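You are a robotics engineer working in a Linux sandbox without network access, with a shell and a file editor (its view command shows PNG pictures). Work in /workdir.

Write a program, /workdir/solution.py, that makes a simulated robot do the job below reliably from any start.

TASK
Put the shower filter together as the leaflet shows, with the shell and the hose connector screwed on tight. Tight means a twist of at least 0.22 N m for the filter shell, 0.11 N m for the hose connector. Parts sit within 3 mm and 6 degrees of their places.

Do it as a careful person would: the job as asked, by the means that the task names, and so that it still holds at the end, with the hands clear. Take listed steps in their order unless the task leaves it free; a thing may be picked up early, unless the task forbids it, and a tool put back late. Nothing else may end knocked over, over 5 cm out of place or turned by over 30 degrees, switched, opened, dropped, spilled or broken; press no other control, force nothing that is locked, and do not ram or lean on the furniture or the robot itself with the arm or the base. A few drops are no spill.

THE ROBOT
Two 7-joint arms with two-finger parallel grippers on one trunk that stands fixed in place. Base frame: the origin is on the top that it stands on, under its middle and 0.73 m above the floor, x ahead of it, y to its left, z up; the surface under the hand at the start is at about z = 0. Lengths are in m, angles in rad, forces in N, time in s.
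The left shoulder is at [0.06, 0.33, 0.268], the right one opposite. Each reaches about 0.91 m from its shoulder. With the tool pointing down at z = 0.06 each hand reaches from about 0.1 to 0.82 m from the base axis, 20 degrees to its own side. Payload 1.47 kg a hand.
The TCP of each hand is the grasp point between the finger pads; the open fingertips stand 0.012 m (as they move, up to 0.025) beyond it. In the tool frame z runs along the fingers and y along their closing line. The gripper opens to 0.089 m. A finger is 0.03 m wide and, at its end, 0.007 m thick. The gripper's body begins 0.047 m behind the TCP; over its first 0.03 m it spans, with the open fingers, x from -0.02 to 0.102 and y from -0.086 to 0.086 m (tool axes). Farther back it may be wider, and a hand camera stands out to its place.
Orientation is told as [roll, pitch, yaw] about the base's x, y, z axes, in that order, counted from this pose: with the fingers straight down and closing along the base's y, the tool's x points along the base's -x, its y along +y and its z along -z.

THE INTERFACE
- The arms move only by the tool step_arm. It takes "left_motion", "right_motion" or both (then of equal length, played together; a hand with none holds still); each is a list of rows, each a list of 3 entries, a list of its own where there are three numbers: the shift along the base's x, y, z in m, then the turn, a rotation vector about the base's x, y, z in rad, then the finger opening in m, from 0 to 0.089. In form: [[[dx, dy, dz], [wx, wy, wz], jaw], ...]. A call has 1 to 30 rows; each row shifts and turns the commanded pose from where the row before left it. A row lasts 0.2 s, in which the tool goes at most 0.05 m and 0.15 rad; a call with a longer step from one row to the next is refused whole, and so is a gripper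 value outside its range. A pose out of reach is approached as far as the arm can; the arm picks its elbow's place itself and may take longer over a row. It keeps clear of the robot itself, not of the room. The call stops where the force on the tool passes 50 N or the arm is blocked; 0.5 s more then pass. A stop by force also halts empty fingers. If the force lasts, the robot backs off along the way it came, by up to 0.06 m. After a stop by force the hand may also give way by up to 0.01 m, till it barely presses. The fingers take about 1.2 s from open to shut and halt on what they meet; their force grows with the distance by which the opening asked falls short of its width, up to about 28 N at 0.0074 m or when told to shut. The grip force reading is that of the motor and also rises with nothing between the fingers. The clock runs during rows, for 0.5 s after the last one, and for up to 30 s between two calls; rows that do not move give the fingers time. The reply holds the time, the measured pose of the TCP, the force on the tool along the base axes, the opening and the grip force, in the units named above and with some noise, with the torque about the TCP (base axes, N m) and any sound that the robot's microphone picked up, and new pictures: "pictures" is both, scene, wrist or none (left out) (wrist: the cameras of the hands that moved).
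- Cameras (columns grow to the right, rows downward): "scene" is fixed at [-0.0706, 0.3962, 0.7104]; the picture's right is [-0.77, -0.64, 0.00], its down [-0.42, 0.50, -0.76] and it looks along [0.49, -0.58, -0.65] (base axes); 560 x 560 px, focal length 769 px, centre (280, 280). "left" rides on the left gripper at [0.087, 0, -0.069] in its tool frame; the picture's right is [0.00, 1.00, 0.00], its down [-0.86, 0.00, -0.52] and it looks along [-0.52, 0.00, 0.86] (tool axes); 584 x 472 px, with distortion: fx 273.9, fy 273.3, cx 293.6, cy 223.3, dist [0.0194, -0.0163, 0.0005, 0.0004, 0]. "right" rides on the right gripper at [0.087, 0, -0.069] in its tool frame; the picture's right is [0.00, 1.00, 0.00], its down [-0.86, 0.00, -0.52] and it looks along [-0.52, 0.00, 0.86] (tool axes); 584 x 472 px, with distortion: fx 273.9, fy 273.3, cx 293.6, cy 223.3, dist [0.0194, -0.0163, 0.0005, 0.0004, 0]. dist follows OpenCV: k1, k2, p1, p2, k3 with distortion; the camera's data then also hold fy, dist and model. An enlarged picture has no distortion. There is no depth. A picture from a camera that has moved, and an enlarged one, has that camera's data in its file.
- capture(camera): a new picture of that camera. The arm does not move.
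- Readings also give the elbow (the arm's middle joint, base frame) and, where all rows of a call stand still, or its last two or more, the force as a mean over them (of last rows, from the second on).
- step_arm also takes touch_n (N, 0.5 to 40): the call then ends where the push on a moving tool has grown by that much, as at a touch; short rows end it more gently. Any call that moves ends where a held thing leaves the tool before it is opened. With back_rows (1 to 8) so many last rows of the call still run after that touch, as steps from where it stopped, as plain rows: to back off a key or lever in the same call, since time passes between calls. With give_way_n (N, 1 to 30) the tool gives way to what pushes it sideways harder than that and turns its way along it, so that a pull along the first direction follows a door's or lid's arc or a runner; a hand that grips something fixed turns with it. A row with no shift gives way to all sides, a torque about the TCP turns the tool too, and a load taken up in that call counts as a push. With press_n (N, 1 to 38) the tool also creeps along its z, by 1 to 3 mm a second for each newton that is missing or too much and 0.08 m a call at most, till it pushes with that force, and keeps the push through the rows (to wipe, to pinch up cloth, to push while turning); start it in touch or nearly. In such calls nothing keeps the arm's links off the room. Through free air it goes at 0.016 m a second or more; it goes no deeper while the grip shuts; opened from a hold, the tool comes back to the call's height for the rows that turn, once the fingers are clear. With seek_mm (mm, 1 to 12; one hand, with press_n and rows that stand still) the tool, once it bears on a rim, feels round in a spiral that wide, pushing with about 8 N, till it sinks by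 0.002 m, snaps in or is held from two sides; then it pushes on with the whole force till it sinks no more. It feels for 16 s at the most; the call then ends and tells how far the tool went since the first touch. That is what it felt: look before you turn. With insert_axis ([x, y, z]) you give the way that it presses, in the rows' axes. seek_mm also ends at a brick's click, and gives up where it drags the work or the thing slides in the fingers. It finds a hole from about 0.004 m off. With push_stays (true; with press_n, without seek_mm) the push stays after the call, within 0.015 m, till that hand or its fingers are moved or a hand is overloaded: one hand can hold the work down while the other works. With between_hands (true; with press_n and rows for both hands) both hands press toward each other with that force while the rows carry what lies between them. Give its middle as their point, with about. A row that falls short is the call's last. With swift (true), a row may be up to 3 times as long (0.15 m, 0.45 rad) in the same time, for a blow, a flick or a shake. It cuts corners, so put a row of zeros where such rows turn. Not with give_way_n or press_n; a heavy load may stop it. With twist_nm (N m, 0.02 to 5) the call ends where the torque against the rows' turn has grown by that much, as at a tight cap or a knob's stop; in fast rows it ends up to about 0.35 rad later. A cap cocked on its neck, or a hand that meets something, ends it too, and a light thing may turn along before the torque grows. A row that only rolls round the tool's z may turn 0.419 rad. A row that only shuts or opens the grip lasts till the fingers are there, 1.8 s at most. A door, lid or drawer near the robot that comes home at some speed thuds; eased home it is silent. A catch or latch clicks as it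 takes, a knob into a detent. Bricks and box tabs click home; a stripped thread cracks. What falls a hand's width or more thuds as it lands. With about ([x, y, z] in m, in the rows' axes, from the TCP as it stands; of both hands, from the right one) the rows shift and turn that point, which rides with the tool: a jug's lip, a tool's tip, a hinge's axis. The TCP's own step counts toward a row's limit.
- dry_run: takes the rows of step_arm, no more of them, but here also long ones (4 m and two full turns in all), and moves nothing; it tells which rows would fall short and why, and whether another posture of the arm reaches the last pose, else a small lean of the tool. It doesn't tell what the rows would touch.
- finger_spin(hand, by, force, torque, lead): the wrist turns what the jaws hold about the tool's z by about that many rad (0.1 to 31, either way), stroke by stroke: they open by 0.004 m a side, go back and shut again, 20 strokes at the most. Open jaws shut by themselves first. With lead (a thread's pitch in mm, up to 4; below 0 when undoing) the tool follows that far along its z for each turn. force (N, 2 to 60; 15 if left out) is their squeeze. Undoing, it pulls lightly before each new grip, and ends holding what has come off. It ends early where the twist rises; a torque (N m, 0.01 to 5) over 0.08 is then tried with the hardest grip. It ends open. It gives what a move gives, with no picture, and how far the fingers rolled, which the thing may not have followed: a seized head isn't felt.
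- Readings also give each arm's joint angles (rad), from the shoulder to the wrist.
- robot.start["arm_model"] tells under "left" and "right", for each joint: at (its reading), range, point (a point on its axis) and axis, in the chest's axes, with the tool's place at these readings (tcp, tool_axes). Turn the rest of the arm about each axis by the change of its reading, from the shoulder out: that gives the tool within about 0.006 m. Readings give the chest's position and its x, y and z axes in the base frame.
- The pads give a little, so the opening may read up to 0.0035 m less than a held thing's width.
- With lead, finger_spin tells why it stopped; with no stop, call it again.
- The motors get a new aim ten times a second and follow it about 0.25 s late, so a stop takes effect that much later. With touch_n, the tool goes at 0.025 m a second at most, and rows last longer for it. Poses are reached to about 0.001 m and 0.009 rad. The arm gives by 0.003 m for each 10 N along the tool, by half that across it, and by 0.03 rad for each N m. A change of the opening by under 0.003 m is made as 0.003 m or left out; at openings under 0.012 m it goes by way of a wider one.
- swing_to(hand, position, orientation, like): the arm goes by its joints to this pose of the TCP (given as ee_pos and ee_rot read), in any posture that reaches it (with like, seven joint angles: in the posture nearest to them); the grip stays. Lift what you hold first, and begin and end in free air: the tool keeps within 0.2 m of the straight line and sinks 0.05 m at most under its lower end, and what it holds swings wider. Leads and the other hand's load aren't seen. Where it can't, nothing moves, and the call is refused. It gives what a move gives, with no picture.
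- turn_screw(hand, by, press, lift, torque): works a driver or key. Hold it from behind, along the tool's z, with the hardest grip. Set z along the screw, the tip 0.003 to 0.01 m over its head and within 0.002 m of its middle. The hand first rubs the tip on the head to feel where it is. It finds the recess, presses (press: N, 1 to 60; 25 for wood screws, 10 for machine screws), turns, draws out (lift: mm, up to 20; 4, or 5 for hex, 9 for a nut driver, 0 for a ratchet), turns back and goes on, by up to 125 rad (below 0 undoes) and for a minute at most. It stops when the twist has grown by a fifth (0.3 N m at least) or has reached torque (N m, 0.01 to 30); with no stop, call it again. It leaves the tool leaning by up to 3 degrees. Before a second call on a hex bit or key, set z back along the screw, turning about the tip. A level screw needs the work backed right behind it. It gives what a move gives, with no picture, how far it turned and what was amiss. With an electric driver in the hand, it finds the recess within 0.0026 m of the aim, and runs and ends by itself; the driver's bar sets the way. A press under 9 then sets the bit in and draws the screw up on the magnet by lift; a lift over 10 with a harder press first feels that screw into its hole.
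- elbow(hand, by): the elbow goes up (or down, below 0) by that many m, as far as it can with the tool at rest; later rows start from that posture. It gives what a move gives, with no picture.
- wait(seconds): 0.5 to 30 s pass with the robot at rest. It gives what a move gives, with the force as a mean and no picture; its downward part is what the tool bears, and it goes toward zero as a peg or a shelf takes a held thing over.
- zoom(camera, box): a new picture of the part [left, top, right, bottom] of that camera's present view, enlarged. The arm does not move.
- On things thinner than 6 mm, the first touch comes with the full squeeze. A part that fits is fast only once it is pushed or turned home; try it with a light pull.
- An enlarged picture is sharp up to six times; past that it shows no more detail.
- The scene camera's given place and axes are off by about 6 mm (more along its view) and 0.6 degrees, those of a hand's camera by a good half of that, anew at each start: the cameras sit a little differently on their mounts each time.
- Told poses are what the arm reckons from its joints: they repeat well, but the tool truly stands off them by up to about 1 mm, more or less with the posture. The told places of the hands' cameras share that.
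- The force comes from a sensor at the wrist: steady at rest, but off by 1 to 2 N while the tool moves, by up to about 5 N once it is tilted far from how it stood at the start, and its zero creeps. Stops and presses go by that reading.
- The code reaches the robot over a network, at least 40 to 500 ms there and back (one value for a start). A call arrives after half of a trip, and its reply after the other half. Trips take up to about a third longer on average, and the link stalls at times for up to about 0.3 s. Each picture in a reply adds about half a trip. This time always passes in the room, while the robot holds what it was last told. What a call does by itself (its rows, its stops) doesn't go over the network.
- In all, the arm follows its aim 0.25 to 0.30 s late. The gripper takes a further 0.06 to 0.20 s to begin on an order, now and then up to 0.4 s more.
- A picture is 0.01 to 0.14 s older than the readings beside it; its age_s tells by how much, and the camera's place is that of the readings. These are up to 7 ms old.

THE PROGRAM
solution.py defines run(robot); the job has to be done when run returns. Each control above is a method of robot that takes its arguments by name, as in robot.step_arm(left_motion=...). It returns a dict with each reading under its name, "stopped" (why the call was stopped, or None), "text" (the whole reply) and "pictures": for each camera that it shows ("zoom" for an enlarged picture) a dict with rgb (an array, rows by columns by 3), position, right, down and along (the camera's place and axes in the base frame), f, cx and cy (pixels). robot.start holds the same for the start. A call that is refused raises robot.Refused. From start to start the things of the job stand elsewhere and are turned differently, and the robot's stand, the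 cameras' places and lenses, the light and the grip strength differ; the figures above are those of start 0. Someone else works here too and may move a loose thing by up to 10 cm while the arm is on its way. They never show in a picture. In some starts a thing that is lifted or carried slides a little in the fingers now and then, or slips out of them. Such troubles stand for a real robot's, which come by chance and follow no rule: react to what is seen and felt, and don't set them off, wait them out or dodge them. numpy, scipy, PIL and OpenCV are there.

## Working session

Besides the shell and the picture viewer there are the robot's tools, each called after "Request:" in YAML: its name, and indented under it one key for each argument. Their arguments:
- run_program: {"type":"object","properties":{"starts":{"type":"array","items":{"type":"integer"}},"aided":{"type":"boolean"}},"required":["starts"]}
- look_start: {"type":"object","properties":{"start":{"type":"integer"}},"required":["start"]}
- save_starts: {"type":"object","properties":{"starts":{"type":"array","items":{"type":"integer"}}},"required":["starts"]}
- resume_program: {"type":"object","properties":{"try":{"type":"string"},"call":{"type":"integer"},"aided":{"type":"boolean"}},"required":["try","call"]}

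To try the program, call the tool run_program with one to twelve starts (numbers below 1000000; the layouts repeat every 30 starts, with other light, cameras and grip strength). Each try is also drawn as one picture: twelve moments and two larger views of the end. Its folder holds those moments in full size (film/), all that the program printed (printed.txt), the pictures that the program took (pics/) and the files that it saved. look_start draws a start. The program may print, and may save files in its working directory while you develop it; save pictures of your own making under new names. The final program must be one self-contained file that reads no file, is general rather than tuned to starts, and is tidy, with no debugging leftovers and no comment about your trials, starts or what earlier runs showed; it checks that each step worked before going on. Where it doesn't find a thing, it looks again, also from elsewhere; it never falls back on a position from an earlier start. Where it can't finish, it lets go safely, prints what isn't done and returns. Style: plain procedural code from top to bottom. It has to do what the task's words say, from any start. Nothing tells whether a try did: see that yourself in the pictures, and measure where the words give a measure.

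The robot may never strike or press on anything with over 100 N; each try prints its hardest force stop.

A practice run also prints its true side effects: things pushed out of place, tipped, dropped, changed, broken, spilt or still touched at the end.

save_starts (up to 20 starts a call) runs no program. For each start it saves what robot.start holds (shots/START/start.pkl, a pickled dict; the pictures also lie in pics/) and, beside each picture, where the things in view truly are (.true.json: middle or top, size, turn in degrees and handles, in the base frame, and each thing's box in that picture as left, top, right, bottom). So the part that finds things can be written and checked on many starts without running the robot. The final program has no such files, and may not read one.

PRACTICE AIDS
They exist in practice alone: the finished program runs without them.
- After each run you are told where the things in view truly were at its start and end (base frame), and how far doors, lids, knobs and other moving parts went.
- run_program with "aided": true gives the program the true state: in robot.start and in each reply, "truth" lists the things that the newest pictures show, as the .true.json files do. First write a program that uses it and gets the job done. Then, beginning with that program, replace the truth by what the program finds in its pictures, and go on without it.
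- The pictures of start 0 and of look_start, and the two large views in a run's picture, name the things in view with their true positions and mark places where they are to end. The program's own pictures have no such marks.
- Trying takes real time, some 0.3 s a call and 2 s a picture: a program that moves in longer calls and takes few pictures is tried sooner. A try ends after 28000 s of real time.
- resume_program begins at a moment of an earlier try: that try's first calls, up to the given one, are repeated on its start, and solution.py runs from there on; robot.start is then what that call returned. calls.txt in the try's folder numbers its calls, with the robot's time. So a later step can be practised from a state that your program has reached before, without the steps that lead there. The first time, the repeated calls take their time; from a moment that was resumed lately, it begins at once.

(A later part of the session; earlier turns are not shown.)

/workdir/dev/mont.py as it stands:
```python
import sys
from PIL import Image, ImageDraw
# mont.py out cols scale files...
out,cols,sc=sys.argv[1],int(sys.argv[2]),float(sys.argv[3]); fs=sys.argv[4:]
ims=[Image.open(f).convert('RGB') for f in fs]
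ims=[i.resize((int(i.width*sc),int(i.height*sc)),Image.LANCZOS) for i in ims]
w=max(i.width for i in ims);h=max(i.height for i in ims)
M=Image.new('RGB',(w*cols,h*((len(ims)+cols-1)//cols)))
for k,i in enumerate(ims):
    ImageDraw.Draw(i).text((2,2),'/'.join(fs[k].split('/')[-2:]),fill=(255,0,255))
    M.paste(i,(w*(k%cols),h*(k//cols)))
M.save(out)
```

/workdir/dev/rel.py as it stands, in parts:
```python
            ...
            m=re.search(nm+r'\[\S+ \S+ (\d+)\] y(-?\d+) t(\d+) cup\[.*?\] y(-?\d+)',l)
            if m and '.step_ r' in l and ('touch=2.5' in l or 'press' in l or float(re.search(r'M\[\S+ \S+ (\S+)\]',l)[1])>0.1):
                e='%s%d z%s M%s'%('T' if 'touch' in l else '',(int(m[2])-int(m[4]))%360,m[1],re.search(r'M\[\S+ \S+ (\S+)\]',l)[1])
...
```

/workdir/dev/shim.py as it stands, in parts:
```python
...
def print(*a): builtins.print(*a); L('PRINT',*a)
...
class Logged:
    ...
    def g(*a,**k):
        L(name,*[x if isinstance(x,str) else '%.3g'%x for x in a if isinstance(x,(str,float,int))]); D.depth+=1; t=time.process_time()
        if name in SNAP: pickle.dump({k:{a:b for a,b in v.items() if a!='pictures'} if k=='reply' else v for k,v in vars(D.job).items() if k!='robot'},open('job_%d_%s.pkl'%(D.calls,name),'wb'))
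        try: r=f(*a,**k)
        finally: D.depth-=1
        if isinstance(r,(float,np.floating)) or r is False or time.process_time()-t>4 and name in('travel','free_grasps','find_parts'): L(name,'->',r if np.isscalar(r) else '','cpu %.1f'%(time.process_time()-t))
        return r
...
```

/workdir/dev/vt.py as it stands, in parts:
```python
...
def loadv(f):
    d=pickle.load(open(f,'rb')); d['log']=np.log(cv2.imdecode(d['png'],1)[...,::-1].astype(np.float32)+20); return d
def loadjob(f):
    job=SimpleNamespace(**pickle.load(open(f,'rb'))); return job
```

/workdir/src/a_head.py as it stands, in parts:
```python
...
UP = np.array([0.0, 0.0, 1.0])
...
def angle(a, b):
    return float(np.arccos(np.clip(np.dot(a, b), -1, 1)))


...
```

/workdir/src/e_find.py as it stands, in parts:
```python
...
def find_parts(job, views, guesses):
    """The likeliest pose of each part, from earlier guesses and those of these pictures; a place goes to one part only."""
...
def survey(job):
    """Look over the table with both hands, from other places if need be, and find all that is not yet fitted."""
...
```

Request:
run_program:
  starts: [18,19,20,21,22,23,25,26]
  aided: true

```text
start 18: the program ran to its end; ended at 777 s after 352 calls; force stops 0; side effects: none; picture: runs/042_start18/film.png
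truly, at the start (base frame, m): filter cup middle [0.252, -0.099, 0.038], turned -57.0 degrees; strainer middle [0.189, 0.031, 0.035], turned -56.0 degrees; pleated cartridge middle [0.431, 0.098, 0.039], turned 138.0 degrees; sealing ring middle [0.265, -0.225, 0.02], turned -90.0 degrees; filter shell middle [0.407, -0.035, 0.045], turned 29.0 degrees; hose connector middle [0.432, -0.305, 0.028], turned -102.0 degrees; teal work board middle [0.32, -0.1, 0.009], turned -90.0 degrees; shower filter leaflet middle [0.588, -0.044, 0.133], turned -86.0 degrees
truly, at the end (base frame, m): filter cup middle [0.258, -0.096, 0.038], turned -82.0 degrees; strainer middle [0.259, -0.096, 0.059], turned -80.0 degrees; pleated cartridge middle [0.259, -0.095, 0.071], turned 114.0 degrees; sealing ring middle [0.258, -0.096, 0.053], turned -116.0 degrees; filter shell middle [0.258, -0.096, 0.09], turned 0.0 degrees; hose connector middle [0.258, -0.096, 0.13], turned -20.0 degrees; face cloth middle [0.462, 0.443, 0.018], its own corners [[0.519, 0.445, 0.003], [0.496, 0.341, 0.018], [0.442, 0.321, 0.029], [0.519, 0.559, 0.003]], 29% lying open
The shell is tightened with 0.38 N m.
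The connector is tightened with 0.31 N m.
The filter is put together.

start 19: the program ran to its end; ended at 839 s after 368 calls; force stops 0; side effects: none; picture: runs/042_start19/film.png
truly, at the start (base frame, m): filter cup middle [0.226, -0.152, 0.038], turned -88.0 degrees; strainer middle [0.161, 0.002, 0.035], turned 142.0 degrees; pleated cartridge middle [0.317, -0.092, 0.039], turned 70.0 degrees; sealing ring middle [0.215, -0.225, 0.02], turned -90.0 degrees; filter shell middle [0.339, -0.286, 0.045], turned 16.0 degrees; hose connector middle [0.37, -0.152, 0.028], turned -70.0 degrees; shower filter leaflet middle [0.546, -0.11, 0.133], turned -88.0 degrees; teal work board middle [0.27, -0.1, 0.009], turned -90.0 degrees
truly, at the end (base frame, m): filter cup middle [0.26, 0.039, 0.038], turned 3.0 degrees; pleated cartridge middle [0.259, 0.039, 0.071], turned 161.0 degrees; sealing ring middle [0.26, 0.039, 0.053], turned -1.0 degrees; filter shell middle [0.26, 0.039, 0.09], turned 100.0 degrees; hose connector middle [0.26, 0.039, 0.13], turned 78.0 degrees; face cloth middle [0.412, 0.443, 0.018], its own corners [[0.469, 0.445, 0.003], [0.446, 0.342, 0.018], [0.392, 0.321, 0.029], [0.469, 0.56, 0.003]], 29% lying open
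The shell is tightened with 0.43 N m.
The connector is tightened with 0.22 N m.
The filter is put together.

start 20: the program ran to its end; ended at 655 s after 354 calls; force stops 0; side effects: none; picture: runs/042_start20/film.png
truly, at the start (base frame, m): filter cup middle [0.319, -0.098, 0.038], turned 89.0 degrees; strainer middle [0.192, 0.103, 0.035], turned 159.0 degrees; pleated cartridge middle [0.351, 0.128, 0.039], turned 103.0 degrees; sealing ring middle [0.236, -0.199, 0.02], turned -90.0 degrees; filter shell middle [0.378, -0.003, 0.045], turned 24.0 degrees; hose connector middle [0.412, 0.122, 0.028], turned -69.0 degrees; teal work board middle [0.291, -0.074, 0.009], turned -90.0 degrees; shower filter leaflet middle [0.589, -0.057, 0.133], turned -90.0 degrees; face cloth middle [0.462, 0.493, 0.018], its own corners [[0.52, 0.495, 0.003], [0.496, 0.391, 0.018], [0.442, 0.371, 0.029], [0.519, 0.609, 0.003]], 29% lying open
truly, at the end (base frame, m): filter cup middle [0.323, -0.095, 0.038], turned -90.0 degrees; pleated cartridge middle [0.323, -0.094, 0.071], turned -77.0 degrees; sealing ring middle [0.323, -0.095, 0.053], turned 87.0 degrees; filter shell middle [0.323, -0.095, 0.091], turned -157.0 degrees; hose connector middle [0.323, -0.095, 0.13], turned 149.0 degrees; face cloth middle [0.462, 0.493, 0.018], its own corners [[0.52, 0.495, 0.003], [0.496, 0.391, 0.018], [0.442, 0.371, 0.029], [0.519, 0.609, 0.003]], 29% lying open
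The shell is tightened with 0.47 N m.
The connector is tightened with 0.25 N m.
The filter is put together.

start 21: the program ran to its end; ended at 885 s after 495 calls; force stops 0; side effects: none; picture: runs/042_start21/film.png
truly, at the start (base frame, m): filter cup middle [0.367, 0.138, 0.038], turned 109.0 degrees; strainer middle [0.196, 0.068, 0.035], turned 148.0 degrees; pleated cartridge middle [0.359, 0.026, 0.039], turned 163.0 degrees; sealing ring middle [0.271, -0.236, 0.02], turned -86.0 degrees; filter shell middle [0.39, -0.121, 0.045], turned -64.0 degrees; hose connector middle [0.42, -0.038, 0.028], turned -174.0 degrees; shower filter leaflet middle [0.604, -0.15, 0.133], turned -90.0 degrees; teal work board middle [0.317, -0.107, 0.009], turned -86.0 degrees; face cloth middle [0.462, 0.393, 0.018], its own corners [[0.519, 0.395, 0.003], [0.496, 0.291, 0.018], [0.442, 0.271, 0.029], [0.519, 0.509, 0.003]], 29% lying open
truly, at the end (base frame, m): filter cup middle [0.257, -0.109, 0.038], turned 111.0 degrees; strainer middle [0.257, -0.109, 0.059], turned 166.0 degrees; pleated cartridge middle [0.256, -0.109, 0.071], turned 180.0 degrees; sealing ring middle [0.257, -0.109, 0.053], turned -69.0 degrees; filter shell middle [0.257, -0.109, 0.09], turned -50.0 degrees; hose connector middle [0.257, -0.109, 0.13], turned -66.0 degrees; face cloth middle [0.462, 0.393, 0.018], its own corners [[0.519, 0.395, 0.003], [0.496, 0.291, 0.018], [0.442, 0.271, 0.029], [0.519, 0.509, 0.003]], 29% lying open
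Trying again: the fingers did not close on the strainer.
The shell is tightened with 0.44 N m.
The connector is tightened with 0.25 N m.
Trying again: the right hand finds no free way to its work.
The filter is put together.

start 22: the program ran to its end; ended at 770 s after 356 calls; force stops 0; side effects: none; picture: runs/042_start22/film.png
truly, at the start (base frame, m): filter cup middle [0.405, -0.271, 0.038], turned -97.0 degrees; strainer middle [0.203, 0.012, 0.035], turned 118.0 degrees; pleated cartridge middle [0.361, -0.065, 0.039], turned -162.0 degrees; sealing ring middle [0.268, -0.158, 0.02], turned -92.0 degrees; filter shell middle [0.421, -0.186, 0.045], turned -175.0 degrees; hose connector middle [0.442, 0.038, 0.028], turned 28.0 degrees; shower filter leaflet middle [0.589, 0.081, 0.133], turned -90.0 degrees; teal work board middle [0.326, -0.035, 0.009], turned -92.0 degrees
truly, at the end (base frame, m): filter cup middle [0.321, 0.051, 0.038], turned 57.0 degrees; pleated cartridge middle [0.32, 0.05, 0.071], turned -7.0 degrees; sealing ring middle [0.321, 0.051, 0.053], turned 57.0 degrees; filter shell middle [0.321, 0.051, 0.09], turned 63.0 degrees; hose connector middle [0.321, 0.051, 0.13], turned -11.0 degrees; face cloth middle [0.462, 0.543, 0.018], its own corners [[0.52, 0.545, 0.003], [0.496, 0.441, 0.018], [0.442, 0.421, 0.029], [0.519, 0.659, 0.003]], 29% lying open
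The shell is tightened with 0.43 N m.
The connector is tightened with 0.26 N m.
The filter is put together.

start 23: the program ran to its end; ended at 779 s after 365 calls; force stops 0; side effects: none; picture: runs/042_start23/film.png
truly, at the start (base frame, m): filter cup middle [0.227, -0.098, 0.038], turned -132.0 degrees; strainer middle [0.226, 0.087, 0.035], turned 104.0 degrees; pleated cartridge middle [0.4, 0.115, 0.039], turned -95.0 degrees; sealing ring middle [0.215, -0.225, 0.02], turned -90.0 degrees; filter shell middle [0.385, -0.01, 0.045], turned -25.0 degrees; hose connector middle [0.398, -0.303, 0.028], turned 13.0 degrees; shower filter leaflet middle [0.544, -0.098, 0.133], turned -90.0 degrees; teal work board middle [0.27, -0.1, 0.009], turned -90.0 degrees; face cloth middle [0.412, 0.443, 0.018], its own corners [[0.469, 0.445, 0.003], [0.446, 0.341, 0.018], [0.392, 0.321, 0.029], [0.469, 0.559, 0.003]], 29% lying open
truly, at the end (base frame, m): filter cup middle [0.226, -0.097, 0.038], turned 31.0 degrees; pleated cartridge middle [0.225, -0.097, 0.071], turned 68.0 degrees; sealing ring middle [0.226, -0.097, 0.053], turned 71.0 degrees; filter shell middle [0.226, -0.097, 0.09], turned 133.0 degrees; hose connector middle [0.226, -0.097, 0.13], turned -126.0 degrees; face cloth middle [0.412, 0.443, 0.018], its own corners [[0.469, 0.445, 0.003], [0.446, 0.341, 0.018], [0.392, 0.321, 0.029], [0.469, 0.559, 0.003]], 29% lying open
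The shell is tightened with 0.43 N m.
The connector is tightened with 0.23 N m.
The filter is put together.

start 25: the program ran to its end; ended at 772 s after 360 calls; force stops 0; side effects: none; picture: runs/042_start25/film.png
truly, at the start (base frame, m): filter cup middle [0.252, -0.088, 0.038], turned -179.0 degrees; strainer middle [0.181, -0.006, 0.035], turned 65.0 degrees; pleated cartridge middle [0.387, 0.118, 0.039], turned -146.0 degrees; sealing ring middle [0.209, -0.166, 0.02], turned -92.0 degrees; filter shell middle [0.333, -0.255, 0.045], turned 35.0 degrees; hose connector middle [0.376, -0.049, 0.028], turned 127.0 degrees; shower filter leaflet middle [0.54, -0.002, 0.133], turned -90.0 degrees; teal work board middle [0.269, -0.043, 0.009], turned -92.0 degrees
truly, at the end (base frame, m): filter cup middle [0.253, -0.089, 0.038], turned 42.0 degrees; pleated cartridge middle [0.253, -0.091, 0.071], turned 75.0 degrees; sealing ring middle [0.253, -0.089, 0.053], turned 129.0 degrees; filter shell middle [0.253, -0.089, 0.09], turned -107.0 degrees; hose connector middle [0.253, -0.089, 0.13], turned 95.0 degrees; face cloth middle [0.412, 0.493, 0.018], its own corners [[0.47, 0.495, 0.003], [0.446, 0.391, 0.018], [0.392, 0.371, 0.029], [0.469, 0.609, 0.003]], 29% lying open
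The shell is tightened with 0.44 N m.
The connector is tightened with 0.23 N m.
The filter is put together.

start 26: the program ran to its end; ended at 1871 s after 949 calls; force stops 0; side effects: none; picture: runs/042_start26/film.png
truly, at the start (base frame, m): filter cup middle [0.344, -0.433, 0.028], turned -37.0 degrees; strainer middle [0.194, 0.01, 0.035], turned -62.0 degrees; pleated cartridge middle [0.381, 0.036, 0.039], turned -23.0 degrees; sealing ring middle [0.273, -0.286, 0.02], turned -90.0 degrees; filter shell middle [0.43, -0.108, 0.045], turned 112.0 degrees; hose connector middle [0.448, -0.197, 0.028], turned 66.0 degrees; shower filter leaflet middle [0.59, -0.053, 0.133], turned -88.0 degrees; teal work board middle [0.328, -0.161, 0.009], turned -90.0 degrees
truly, at the end (base frame, m): filter cup middle [0.288, -0.15, 0.038], turned -63.0 degrees; strainer middle [0.289, -0.151, 0.059], turned -70.0 degrees; pleated cartridge middle [0.29, -0.151, 0.072], turned -34.0 degrees; sealing ring middle [0.292, -0.152, 0.064], turned -92.0 degrees; filter shell middle [0.431, -0.107, 0.045], turned 112.0 degrees; hose connector middle [0.449, -0.196, 0.028], turned 66.0 degrees; face cloth middle [0.462, 0.393, 0.018], its own corners [[0.519, 0.395, 0.003], [0.496, 0.292, 0.018], [0.442, 0.271, 0.029], [0.519, 0.51, 0.003]], 29% lying open
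Trying again: the ring does not go down onto the shoulder.
Trying again: the ring does not go down onto the shoulder.
Trying again: the ring does not go down onto the shoulder.
Trying again: the ring does not go down onto the shoulder.
Trying again: the ring does not go down onto the shoulder.
Trying again: the ring does not go down onto the shoulder.
Not fitted: ring, shell, connector
```

```bash
cd /workdir && d=runs/042_start26; ls $d/job_*seat*; awk '/seat_ring/{p=1} p' $d/log.txt | grep "press=\|SEE ring.* 2 \|SEE cup" | sed 's/  */ /g; s/\.step_ r //; s/M\[[^]]*\]//; s/ y-\?[0-9]*//g' | cut -c1-130 | head -64; awk '/add_part cartridge/{p=1} /seat_ring/{p=0} p' $d/log.txt | grep "press=\|SEE\|HELD" | sed 's/  */ /g; s/\.step_ r //; s/M\[[^]]*\]//; s/ y-\?[0-9]*//g' | cut -c1-150
```

```text
runs/042_start26/job_117_seat_ring.pkl
runs/042_start26/job_259_seat_ring.pkl
runs/042_start26/job_392_seat_ring.pkl
runs/042_start26/job_531_seat_ring.pkl
runs/042_start26/job_682_seat_ring.pkl
runs/042_start26/job_824_seat_ring.pkl
 119 218 SEE cup with cartridge 0.39 1 [266.8 -167.0 10.0] tilt 0.0 err[0.8 -1.0 0.0] t0
 122 222 SEE cup with cartridge 0.36 2 [266.6 -167.0 10.0] tilt 0.0 err[0.6 -1.0 -0.0] t0
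 126 228 SEE ring 0.70 2 [270.2 -166.7 58.5] tilt 21.0 err[1.3 -1.6 -2.7] t23
 132 243 press=8 [268.8 -166.5 87.7] [-0.01 0.00 -1.43] F[-2.5 -1.9 7.9]  w51.7 g3 ring[272 -165 66] t10 cup[267 -166 38] t0
 133 246 press=8 [266.9 -166.7 87.2] [-0.00 0.00 -1.43] F[-1.7 -0.2 7.4]  w51.7 g2 ring[272 -165 66] t11 cup[267 -166 38] t0
 139 260 press=4 [267.8 -166.6 77.7] [0.01 0.00 -1.43] F[0.1 -0.2 3.9]  w54.7 g1 ring[271 -165 64] t23 cup[267 -166 38] t0
 142 263 SEE cup with cartridge 0.57 1 [267.3 -166.7 10.0] tilt 0.0 err[0.3 -0.7 0.0] t0
 146 268 SEE ring 0.75 2 [269.7 -166.7 61.4] tilt 23.5 err[-0.1 -1.5 0.2] t23
 152 283 press=12 [270.3 -166.3 87.8] [-0.01 -0.00 -1.41] F[-3.1 -2.1 12.1]  w52.4 g4 ring[273 -165 66] t10 cup[267 -165 38] t0
 153 285 press=12 [269.1 -166.1 87.8] [-0.01 -0.00 -1.41] F[-0.3 -0.6 2.0]  w51.1 g1 ring[273 -165 66] t12 cup[267 -165 38] t0 sto
 159 299 press=4 [268.1 -166.4 77.7] [0.01 0.00 -1.41] F[-0.1 -0.3 3.4]  w55.7 g0 ring[272 -165 64] t24 cup[268 -165 38] t0
 162 302 SEE cup with cartridge 0.57 1 [267.7 -166.1 10.0] tilt 0.0 err[0.7 -1.1 0.0] t0
 166 307 SEE ring 0.74 2 [270.5 -166.2 61.7] tilt 24.0 err[-0.3 -1.1 0.4] t23
 172 322 press=5 [270.7 -166.2 88.2] [-0.00 0.00 -1.42] F[-1.9 -1.9 5.2]  w51.1 g2 ring[274 -165 67] t10 cup[268 -165 38] t0
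 173 325 press=5 [268.8 -166.1 87.7] [0.00 0.00 -1.42] F[-0.1 -1.7 4.0]  w50.7 g1 ring[274 -165 66] t12 cup[268 -165 38] t0
 179 339 press=4 [269.0 -165.2 77.1] [0.01 0.00 -1.42] F[-0.1 0.0 3.8]  w54.7 g1 ring[272 -164 64] t24 cup[268 -165 38] t0
 182 343 SEE cup with cartridge 0.60 1 [267.8 -165.8 10.0] tilt 0.0 err[-0.2 -0.8 -0.0] t0
 186 348 SEE ring 0.81 2 [269.1 -166.1 61.1] tilt 22.6 err[0.2 -1.8 -0.1] t22
 192 360 press=12 [271.6 -164.1 93.0] [-0.01 0.00 -1.38] F[-3.4 -2.6 12.2]  w52.1 g3 ring[274 -164 68] t1 cup[268 -165 38] t0
 193 363 press=12 [268.9 -165.2 87.7] [-0.00 0.00 -1.38] F[-0.5 -0.3 0.3]  w50.7 g0 ring[271 -164 64] t22 cup[268 -164 38] t0 stop
 199 377 press=4 [268.7 -165.5 77.5] [0.00 0.00 -1.38] F[0.2 -1.6 3.9]  w55.3 g1 ring[272 -164 64] t23 cup[268 -164 38] t0
 202 381 SEE cup with cartridge 0.60 1 [268.5 -165.5 10.0] tilt 0.0 err[0.5 -1.5 -0.0] t0
 206 386 SEE ring 0.70 2 [269.8 -166.1 60.2] tilt 28.7 err[-0.8 -1.7 -1.1] t22
 212 400 press=8 [271.3 -164.3 87.9] [-0.00 0.00 -1.27] F[-2.1 -1.2 7.5]  w51.7 g2 ring[274 -162 66] t10 cup[268 -164 38] t0
 213 403 press=8 [269.4 -164.8 87.4] [-0.00 0.00 -1.27] F[-1.8 -0.9 7.0]  w51.7 g2 ring[274 -162 66] t11 cup[268 -164 38] t0
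 219 418 press=4 [269.7 -164.7 77.3] [0.01 -0.00 -1.27] F[0.4 -1.1 3.9]  w55.3 g1 ring[272 -163 64] t23 cup[268 -164 38] t0
 222 421 SEE cup with cartridge 0.59 1 [268.8 -165.0 10.0] tilt 0.0 err[0.8 -1.0 -0.0] t0
 226 426 SEE ring 0.71 2 [270.3 -165.4 60.0] tilt 27.8 err[-0.4 -1.9 -1.4] t23
 232 439 press=15 [272.2 -163.6 87.3] [-0.01 0.00 -1.20] F[-4.3 -2.9 15.1]  w52.8 g5 ring[275 -162 66] t10 cup[269 -164 38] t0
 233 443 press=15 [269.7 -164.7 86.3] [-0.01 0.00 -1.20] F[-5.6 -1.1 14.3]  w53.2 g5 ring[275 -162 66] t12 cup[269 -164 38] t0
 239 458 press=4 [270.3 -164.3 77.0] [0.01 -0.00 -1.20] F[0.2 -1.3 4.0]  w55.3 g1 ring[274 -162 64] t24 cup[269 -164 38] t0
 242 462 SEE cup with cartridge 0.62 1 [269.6 -164.7 10.0] tilt 0.0 err[0.6 -0.7 0.0] t0
 246 467 SEE ring 0.75 2 [272.1 -163.7 61.9] tilt 23.5 err[0.2 -1.3 0.6] t23
 261 499 SEE cup with cartridge 0.56 1 [269.7 -163.9 10.0] tilt 0.0 err[0.7 0.1 -0.0] t0
 265 504 SEE ring 0.77 2 [271.4 -163.1 58.3] tilt 18.9 err[-0.6 -0.9 -2.9] t23
 271 519 press=8 [271.8 -163.5 87.9] [0.00 0.00 1.73] F[-2.6 -1.2 7.5]  w51.7 g2 ring[275 -163 66] t10 cup[269 -164 38] t0
 272 522 press=8 [269.8 -163.6 87.0] [0.00 0.00 1.73] F[-2.5 -3.0 8.4]  w52.1 g2 ring[275 -163 66] t12 cup[269 -163 38] t0
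 278 536 press=4 [270.1 -163.4 77.2] [-0.01 -0.00 1.73] F[0.1 -1.2 4.2]  w55.3 g1 ring[273 -163 64] t23 cup[270 -163 38] t0
 281 540 SEE cup with cartridge 0.60 1 [269.8 -164.3 10.0] tilt 0.0 err[0.8 -1.3 0.0] t0
 285 545 SEE ring 0.71 2 [271.6 -164.2 59.3] tilt 18.8 err[-0.6 -0.7 -1.9] t23
 291 559 press=12 [272.4 -163.0 87.4] [0.01 0.00 2.07] F[-3.7 -1.7 12.2]  w52.4 g4 ring[275 -161 66] t10 cup[270 -163 38] t0
 292 563 press=12 [270.4 -163.9 86.6] [0.01 0.00 2.06] F[-1.0 -4.3 10.3]  w52.8 g5 ring[275 -161 66] t13 cup[270 -163 38] t0
 298 577 press=4 [270.9 -163.8 77.9] [-0.01 -0.01 2.06] F[-0.1 -0.2 4.2]  w55.3 g1 ring[274 -162 64] t23 cup[270 -163 38] t0
 301 582 SEE cup with cartridge 0.57 1 [270.3 -163.7 10.0] tilt 0.0 err[0.3 -0.7 0.0] t0
 305 586 SEE ring 0.77 2 [272.6 -162.8 61.3] tilt 23.2 err[-0.3 -0.3 0.1] t23
 311 601 press=5 [272.9 -162.5 87.8] [0.01 -0.00 2.02] F[-1.9 -1.7 5.0]  w51.7 g2 ring[276 -161 66] t10 cup[270 -163 38] t0
 312 604 press=5 [271.2 -163.6 87.5] [0.00 -0.00 2.02] F[-0.3 -0.7 3.0]  w51.1 g0 ring[276 -161 66] t11 cup[270 -163 38] t0
 318 618 press=4 [270.5 -163.8 77.8] [-0.01 0.00 2.02] F[0.1 -0.6 3.8]  w55.7 g1 ring[274 -161 64] t22 cup[271 -163 38] t0
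 321 622 SEE cup with cartridge 0.64 1 [270.7 -163.2 10.0] tilt 0.0 err[-0.3 -0.2 0.0] t0
 325 627 SEE ring 0.78 2 [273.1 -162.6 61.8] tilt 23.5 err[0.2 -0.1 0.5] t22
 331 640 press=12 [274.9 -161.5 93.1] [0.00 0.00 1.98] F[-2.2 -4.4 11.5]  w51.7 g3 ring[277 -159 69] t1 cup[271 -162 38] t0
 332 644 press=12 [273.6 -161.8 92.9] [-0.00 -0.00 1.98] F[-1.0 -1.2 11.5]  w52.1 g4 ring[277 -159 68] t1 cup[271 -162 38] t0
 335 648 SEE cup with cartridge 0.59 1 [271.0 -162.9 10.0] tilt 0.0 err[-0.0 -0.9 0.0] t0
 339 653 SEE ring 0.73 2 [276.5 -160.1 67.9] tilt 4.9 err[-0.3 -1.1 1.9] t2
 345 667 press=8 [273.0 -162.3 87.6] [0.01 -0.00 1.68] F[-3.0 -2.7 7.9]  w51.7 g3 ring[276 -160 66] t11 cup[271 -162 38] t0
 346 670 press=8 [271.0 -162.4 86.9] [0.00 -0.00 1.68] F[-1.8 -3.2 8.6]  w52.1 g3 ring[276 -160 66] t13 cup[271 -162 38] t0
 352 684 press=4 [271.1 -161.8 77.4] [-0.01 0.00 1.68] F[-0.1 0.0 3.0]  w55.3 g1 ring[275 -162 65] t25 cup[272 -162 38] t0
 355 688 SEE cup with cartridge 0.53 1 [271.9 -162.4 10.0] tilt 0.0 err[0.9 -0.4 0.0] t0
 359 693 SEE ring 0.65 2 [273.1 -162.5 59.8] tilt 19.3 err[-0.9 -0.5 -1.4] t23
 365 707 press=15 [274.1 -161.7 87.1] [0.01 -0.00 1.49] F[-5.5 -4.1 14.7]  w52.8 g5 ring[277 -162 66] t11 cup[272 -161 38] t0
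 366 711 press=15 [273.9 -161.3 87.0] [0.02 -0.00 1.49] F[-2.7 -2.8 7.2]  w52.4 g3 ring[277 -162 66] t15 cup[272 -161 38] t0 stopp
 372 725 press=4 [272.7 -162.0 77.3] [-0.01 0.01 1.49] F[-0.1 -0.7 4.1]  w55.3 g1 ring[276 -161 64] t22 cup[273 -161 38] t0
 375 729 SEE cup with cartridge 0.55 1 [273.2 -161.9 10.0] tilt 0.0 err[0.2 -0.9 0.0] t0
 379 734 SEE ring 0.78 2 [275.1 -162.4 61.6] tilt 22.4 err[0.3 -1.4 1.3] t21
 71 134 SEE cartridge 0.68 1 [381.2 34.8 10.0] tilt 0.0 err[0.2 -1.2 -0.0] t0
 76 145 HELD cartridge 0.69 [382.0 34.6 60.1] tilt 0.6 err[0.7 -1.4 0.1] t0 d[-0.4 0.2 -0.1] was [381.6 34.7 60.0] tilt 0.0 err[0.6 -1.3 -0.0] t0
 78 147 HELD cartridge 0.63 [309.9 -193.2 104.5] tilt 0.8 err[0.6 -1.3 0.5] t0 d[-0.5 0.0 -0.1] was [309.5 -193.0 104.4] tilt 0.2 err[0.4 -1.0 0.4] t0
 79 147 SEE cup with strainer 0.64 1 [266.2 -167.4 10.0] tilt 0.0 err[0.2 -1.4 0.0] t0
 82 160 press=10 seek_=3 [268.0 -166.1 107.5] [-0.00 0.02 -0.52] F[-0.1 -0.2 0.5]  w43.5 g28 cart[267 -165 82] t1 cup[266 -166 38] t0 the right tool w
 86 165 SEE cup with strainer 0.67 1 [266.7 -167.2 10.0] tilt 0.0 err[0.7 -1.2 -0.0] t0
 87 165 SEE cartridge 0.66 1 [268.0 -165.6 52.9] tilt 1.3 err[1.2 -1.3 -0.2] t1
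 90 170 SEE cartridge 0.64 2 [267.6 -165.5 53.4] tilt 1.2 err[0.8 -1.1 0.4] t1
 95 180 press=12 [267.6 -167.0 126.1] [0.00 0.00 -0.53] F[-2.4 -0.3 8.1]  w20.3 g2 cart[268 -165 72] t0 cup[266 -166 38] t0
 100 188 SEE ring 0.84 1 [273.7 -287.0 17.0] tilt 0.0 err[0.7 -1.0 0.0] t0
 101 188 SEE cup with cartridge 0.65 1 [267.1 -166.2 10.0] tilt 0.0 err[1.1 -0.2 -0.0] t0
 108 200 HELD ring 0.76 [274.3 -288.0 66.8] tilt 2.3 err[1.2 -1.9 -0.2] t1 d[-0.6 -0.7 -0.3] was [274.2 -287.0 66.5] tilt 0.0 err[1.2 -1.0 -0.5] t1
 111 207 HELD ring 0.71 [310.7 -192.9 120.0] tilt 2.4 err[0.6 -1.8 -1.0] t1 d[-0.8 -0.3 0.0] was [310.1 -192.2 120.0] tilt 0.2 err[0.1 -1.2 -1.0] t1
 112 207 SEE cup with cartridge 0.64 1 [266.4 -167.2 10.0] tilt 0.0 err[0.4 -1.2 0.0] t0
 115 213 SEE cup with cartridge 0.67 1 [266.7 -167.2 10.0] tilt 0.0 err[0.7 -1.2 0.0] t0
```

```bash
cd /workdir && grep -n PRINT runs/042_start21/log.txt; n=$(grep "no free way" runs/042_start21/log.txt | awk '{print $1}'); awk -v a=$((n-22)) -v b=$((n+45)) '$1>=a && $1<=b' runs/042_start21/log.txt | grep -v "travel\|\.swing\|\.step" | sed 's/  */ /g' | cut -c1-170; n=$(grep "did not close" runs/042_start21/log.txt | awk '{print $1}'); W=170 dev/lg 042_start21 $((n-8)) $((n+14))
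```

```text
83:  48  98 PRINT Trying again: the fingers did not close on the strainer.
376: 242 502   PRINT The shell is tightened with 0.44 N m.
513: 341 710   PRINT The connector is tightened with 0.25 N m.
799: 469 851 PRINT Trying again: the right hand finds no free way to its work.
832: 495 885 PRINT The filter is put together.
 447 832 REFUSED swing_to it found no way there; nothing moved
 449 834 REFUSED swing_to it found no way there; nothing moved
 451 836 REFUSED swing_to it found no way there; nothing moved
 453 838 REFUSED swing_to it found no way there; nothing moved
 454 838 REFUSED swing_to it found no way there; nothing moved
 456 839 REFUSED swing_to it found no way there; nothing moved
 457 839 REFUSED swing_to it found no way there; nothing moved
 458 839 REFUSED swing_to it found no way there; nothing moved
 459 839 REFUSED swing_to it found no way there; nothing moved
 460 839 REFUSED swing_to it found no way there; nothing moved
 464 848 REFUSED swing_to it found no way there; nothing moved
 466 850 REFUSED swing_to it found no way there; nothing moved
 467 850 REFUSED swing_to it found no way there; nothing moved
 469 851 REFUSED swing_to it found no way there; nothing moved
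 469 851 PRINT Trying again: the right hand finds no free way to its work.
 469 851 let_go
 473 855 survey
 482 865 find_parts
 482 865 FOUND cup with connector [257.4 -108.4 10.0] tilt 0.1 err[0.4 0.6 0.0] t0
 482 865 survey
 489 873 find_parts
 489 873 FOUND cup with connector [257.4 -108.4 10.0] tilt 0.1 err[0.4 0.7 0.0] t0
 489 873 let_go
 495 885 PRINT The filter is put together.
 495 885 END cpu 89 rss 399
 42 86 SEE cup 0.77 1 [255.7 -108.8 10.0] tilt 0.0 err[-0.3 0.2 0.0] t0
 42 86 take strainer
 45 91 SEE strainer 0.72 1 [195.7 67.9 10.0] tilt 0.0 err[-0.3 -0.1 0.0] t0
 47 97 .step_ r touch=4 [195.9 67.7 68.6] [-0.53] F[-0.1 -0.4 0.4] M[0.05 -0.02 0.00] w26.0 g0 stra[229 -2 35] y148 t0 cup[256 -109 38] y93 t0
 48 98 .step_ r [196.1 67.8 68.6] [-0.53] F[-0.1 -0.4 0.4] M[0.06 -0.01 0.00] w0.0 g22 stra[229 -2 35] y148 t0 cup[256 -109 38] y93 t0
 48 98 PRINT Trying again: the fingers did not close on the strainer.
 48 98 let_go
 52 104 survey
 60 113 find_parts
 60 113 find_parts -> cpu 16.1
 60 113 FOUND shell [389.8 -120.6 10.2] tilt 0.4 err[0.0 0.3 -0.3] t0
 60 113 FOUND cup [249.9 -101.5 15.6] tilt 15.2 err[-1.1 2.1 4.7] t0
 60 113 FOUND cartridge [360.2 33.2 9.9] tilt 0.7 err[1.0 6.9 -0.1] t0
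 60 113 FOUND ring [271.4 -235.6 17.3] tilt 1.2 err[0.5 0.3 0.3] t0
 60 113 FOUND strainer [231.0 5.7 10.0] tilt 0.2 err[1.9 7.6 -0.0] t0
 60 113 FOUND connector [421.0 -38.2 10.5] tilt 2.1 err[0.6 0.3 0.0] t0
 60 113 add_part strainer
 60 113 take strainer
```

```bash
cd /workdir && awk '$1>=341 && $1<=446' runs/042_start21/log.txt | grep -v "travel\|\.swing\|\.step_ .  .*g[0-4]$\|REFUSED" | sed 's/  */ /g' | cut -c1-190 | head -50; awk '$1>=341 && $1<=470' runs/042_start21/log.txt | grep "swing" | sed 's/  */ /g' | cut -c1-90 | sed -n '5,50p'; grep -c REFUSED runs/042_start*/log.txt runs/034_start*/log.txt
```

```text
 341 710 PRINT The connector is tightened with 0.25 N m.
 345 719 survey
 356 734 find_parts
 356 734 FOUND cup with connector [152.1 -342.7 30.0] tilt 90.1 err[-127.7 -217.5 -8.0] t0
 356 734 take cup with connector
 358 742 free_grasps right cup with connector 0.03
 349 726 .swing l [410.4 199.8 420.0] [0.00 0.00 -3.14] F[-0.4 0.1 0.3] M[-0.03 -0.06 0.00
 350 729 .swing r [410.3 -200.2 420.1] [0.00 -0.00 3.14] F[0.5 -0.7 0.7] M[0.10 0.09 -0.02
 357 740 .swing l [329.7 520.0 329.8] [0.00 0.00 -2.54] F[-0.3 -0.2 0.7] M[0.02 -0.04 0.01
 359 750 .swing r [374.4 -206.4 307.8] [-0.30 0.83 2.95] F[1.4 -1.0 0.6] M[0.04 0.23 0.14]
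 360 752 .swing r [374.8 -206.4 196.3] [-0.67 0.41 3.10] F[1.3 -1.9 1.0] M[0.10 0.22 0.19]
 361 755 .swing r [139.9 -102.8 239.7] [-0.27 0.20 3.12] F[1.2 -0.6 0.9] M[0.04 0.23 0.05]
 362 755 REFUSED swing_to it found no way there; nothing moved
 363 757 .swing r [44.7 -155.8 169.1] [-0.01 0.40 2.92] F[1.0 0.3 1.2] M[-0.06 0.22 -0.04]
 364 757 REFUSED swing_to it found no way there; nothing moved
 365 758 .swing r [27.6 -201.9 125.3] [0.05 0.59 2.76] F[0.8 0.4 0.7] M[-0.07 0.16 -0.06] 
 366 758 REFUSED swing_to it found no way there; nothing moved
 367 758 REFUSED swing_to it found no way there; nothing moved
 368 760 .swing r [19.9 -216.0 98.3] [0.02 0.86 2.63] F[0.8 0.4 0.3] M[-0.07 0.11 -0.09] w
 369 760 REFUSED swing_to it found no way there; nothing moved
 370 760 REFUSED swing_to it found no way there; nothing moved
 371 760 REFUSED swing_to it found no way there; nothing moved
 372 760 REFUSED swing_to it found no way there; nothing moved
 373 760 REFUSED swing_to it found no way there; nothing moved
 374 760 REFUSED swing_to it found no way there; nothing moved
 375 760 REFUSED swing_to it found no way there; nothing moved
 376 760 REFUSED swing_to it found no way there; nothing moved
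 377 760 REFUSED swing_to it found no way there; nothing moved
 378 760 REFUSED swing_to it found no way there; nothing moved
 379 760 REFUSED swing_to it found no way there; nothing moved
 380 760 REFUSED swing_to it found no way there; nothing moved
 381 760 REFUSED swing_to it found no way there; nothing moved
 382 760 REFUSED swing_to it found no way there; nothing moved
 383 760 REFUSED swing_to it found no way there; nothing moved
 384 760 REFUSED swing_to it found no way there; nothing moved
 385 760 REFUSED swing_to it found no way there; nothing moved
 386 760 REFUSED swing_to it found no way there; nothing moved
 387 760 REFUSED swing_to it found no way there; nothing moved
 388 760 REFUSED swing_to it found no way there; nothing moved
 389 760 REFUSED swing_to it found no way there; nothing moved
 390 760 REFUSED swing_to it found no way there; nothing moved
 391 760 REFUSED swing_to it found no way there; nothing moved
 392 760 REFUSED swing_to it found no way there; nothing moved
 393 760 REFUSED swing_to it found no way there; nothing moved
 394 760 REFUSED swing_to it found no way there; nothing moved
 395 760 REFUSED swing_to it found no way there; nothing moved
 396 778 .swing r [176.1 -124.5 253.6] [-0.21 0.31 2.90] F[1.1 0.1 1.5] M[-0.06 0.25 0.00]
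 397 781 .swing r [299.0 -175.2 96.5] [-0.37 0.07 3.10] F[1.2 -1.0 1.1] M[0.08 0.20 0.06] 
 398 783 .swing r [452.1 -193.6 190.1] [-0.50 0.60 2.83] F[1.2 -0.4 0.9] M[-0.03 0.25 0.09
 399 785 .swing r [309.3 -185.4 95.9] [-0.49 -0.20 3.07] F[1.1 -1.4 0.8] M[0.14 0.15 0.02]
 400 786 .swing r [319.5 -196.1 94.9] [-0.11 -0.54 2.99] F[0.6 -1.8 -0.1] M[0.26 0.10 -0.1
 401 786 REFUSED swing_to it found no way there; nothing moved
runs/042_start18/log.txt:0
runs/042_start19/log.txt:0
runs/042_start20/log.txt:0
runs/042_start21/log.txt:71
runs/042_start22/log.txt:0
runs/042_start23/log.txt:0
runs/042_start25/log.txt:0
runs/042_start26/log.txt:0
runs/034_start0/log.txt:0
runs/034_start1/log.txt:0
runs/034_start12/log.txt:1
runs/034_start14/log.txt:0
runs/034_start15/log.txt:4
runs/034_start16/log.txt:0
runs/034_start17/log.txt:0
runs/034_start5/log.txt:2
```

```bash
cd /workdir && python dev/mont.py /tmp/a.png 2 0.9 runs/042_start21/v0356*survey.jpg; cat > dev/tguess.py <<'EOF'
# tguess.py run call: the guesses of a survey station
exec(open('dev/vt.py').read())
d,c=sys.argv[1],int(sys.argv[2])
jobs=sorted((int(f.split('job_')[1].split('_')[0]),f) for f in glob.glob(d+'/job_*.pkl'))
job=loadjob([f for n,f in jobs if n>=c][0]); M={}
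views=[loadv(f) for f in sorted(glob.glob(d+'/v%04d*survey.pkl'%c))]
for v in views: v['mount']=M.setdefault(v['tool'][0][1]>0,v['mount'])
G=[]; found=find_parts(job,views,G)
for r,p,n in sorted(G,key=lambda g:(g[2],-g[0])):
    if r>0.15: print('%-20s %.2f'%(n,r),p[0]*1000,'tilt %.0f'%np.degrees(angle(p[1],UP)))
print(job.arm['right'].point[0],{k:v['centre'] for k,v in views[0]['truth'].items() if 'cup' in k})
EOF
python dev/tguess.py runs/042_start21 356;  python dev/tguess.py runs/042_start21 482; python dev/tguess.py runs/042_start21 60
```

```text
cup with connector   0.53 [ 152.1  -342.73   30.02] tilt 90
cup with connector   0.50 [ 257.86 -108.41   10.14] tilt 0
[ 0.06 -0.33  0.27] {'filter cup': [0.257, -0.109, 0.038]}
cup with connector   0.57 [ 257.38 -108.39   10.03] tilt 0
[ 0.06 -0.33  0.27] {'filter cup': [0.257, -0.109, 0.038]}
cartridge            0.66 [360.22  33.22   9.89] tilt 1
connector            0.55 [421.   -38.16  10.53] tilt 2
connector            0.40 [533.13  77.2   20.67] tilt 112
connector            0.22 [226.83  13.98  16.27] tilt 25
connector            0.19 [237.94  -7.42  11.55] tilt 6
cup                  0.70 [ 249.87 -101.53   15.63] tilt 15
cup                  0.61 [ 385.14 -108.15   17.15] tilt 19
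cup                  0.58 [257.41 -98.69  10.27] tilt 1
cup                  0.32 [ 386.6  -101.01   18.72] tilt 24
cup with strainer    0.32 [ 261.86 -112.16   83.91] tilt 177
cup with strainer    0.32 [257.42 -98.46  10.31] tilt 1
ring                 0.70 [ 271.4  -235.63   17.31] tilt 1
shell                0.82 [ 389.84 -120.57   10.21] tilt 0
shell                0.58 [ 247.68 -106.36   19.59] tilt 19
shell                0.34 [ 255.21 -102.02   18.21] tilt 16
shell                0.25 [592.38  43.92  34.01] tilt 95
strainer             0.68 [231.02   5.66  10.  ] tilt 0
[ 0.06 -0.33  0.27] {'filter cup': [0.256, -0.109, 0.038]}
```

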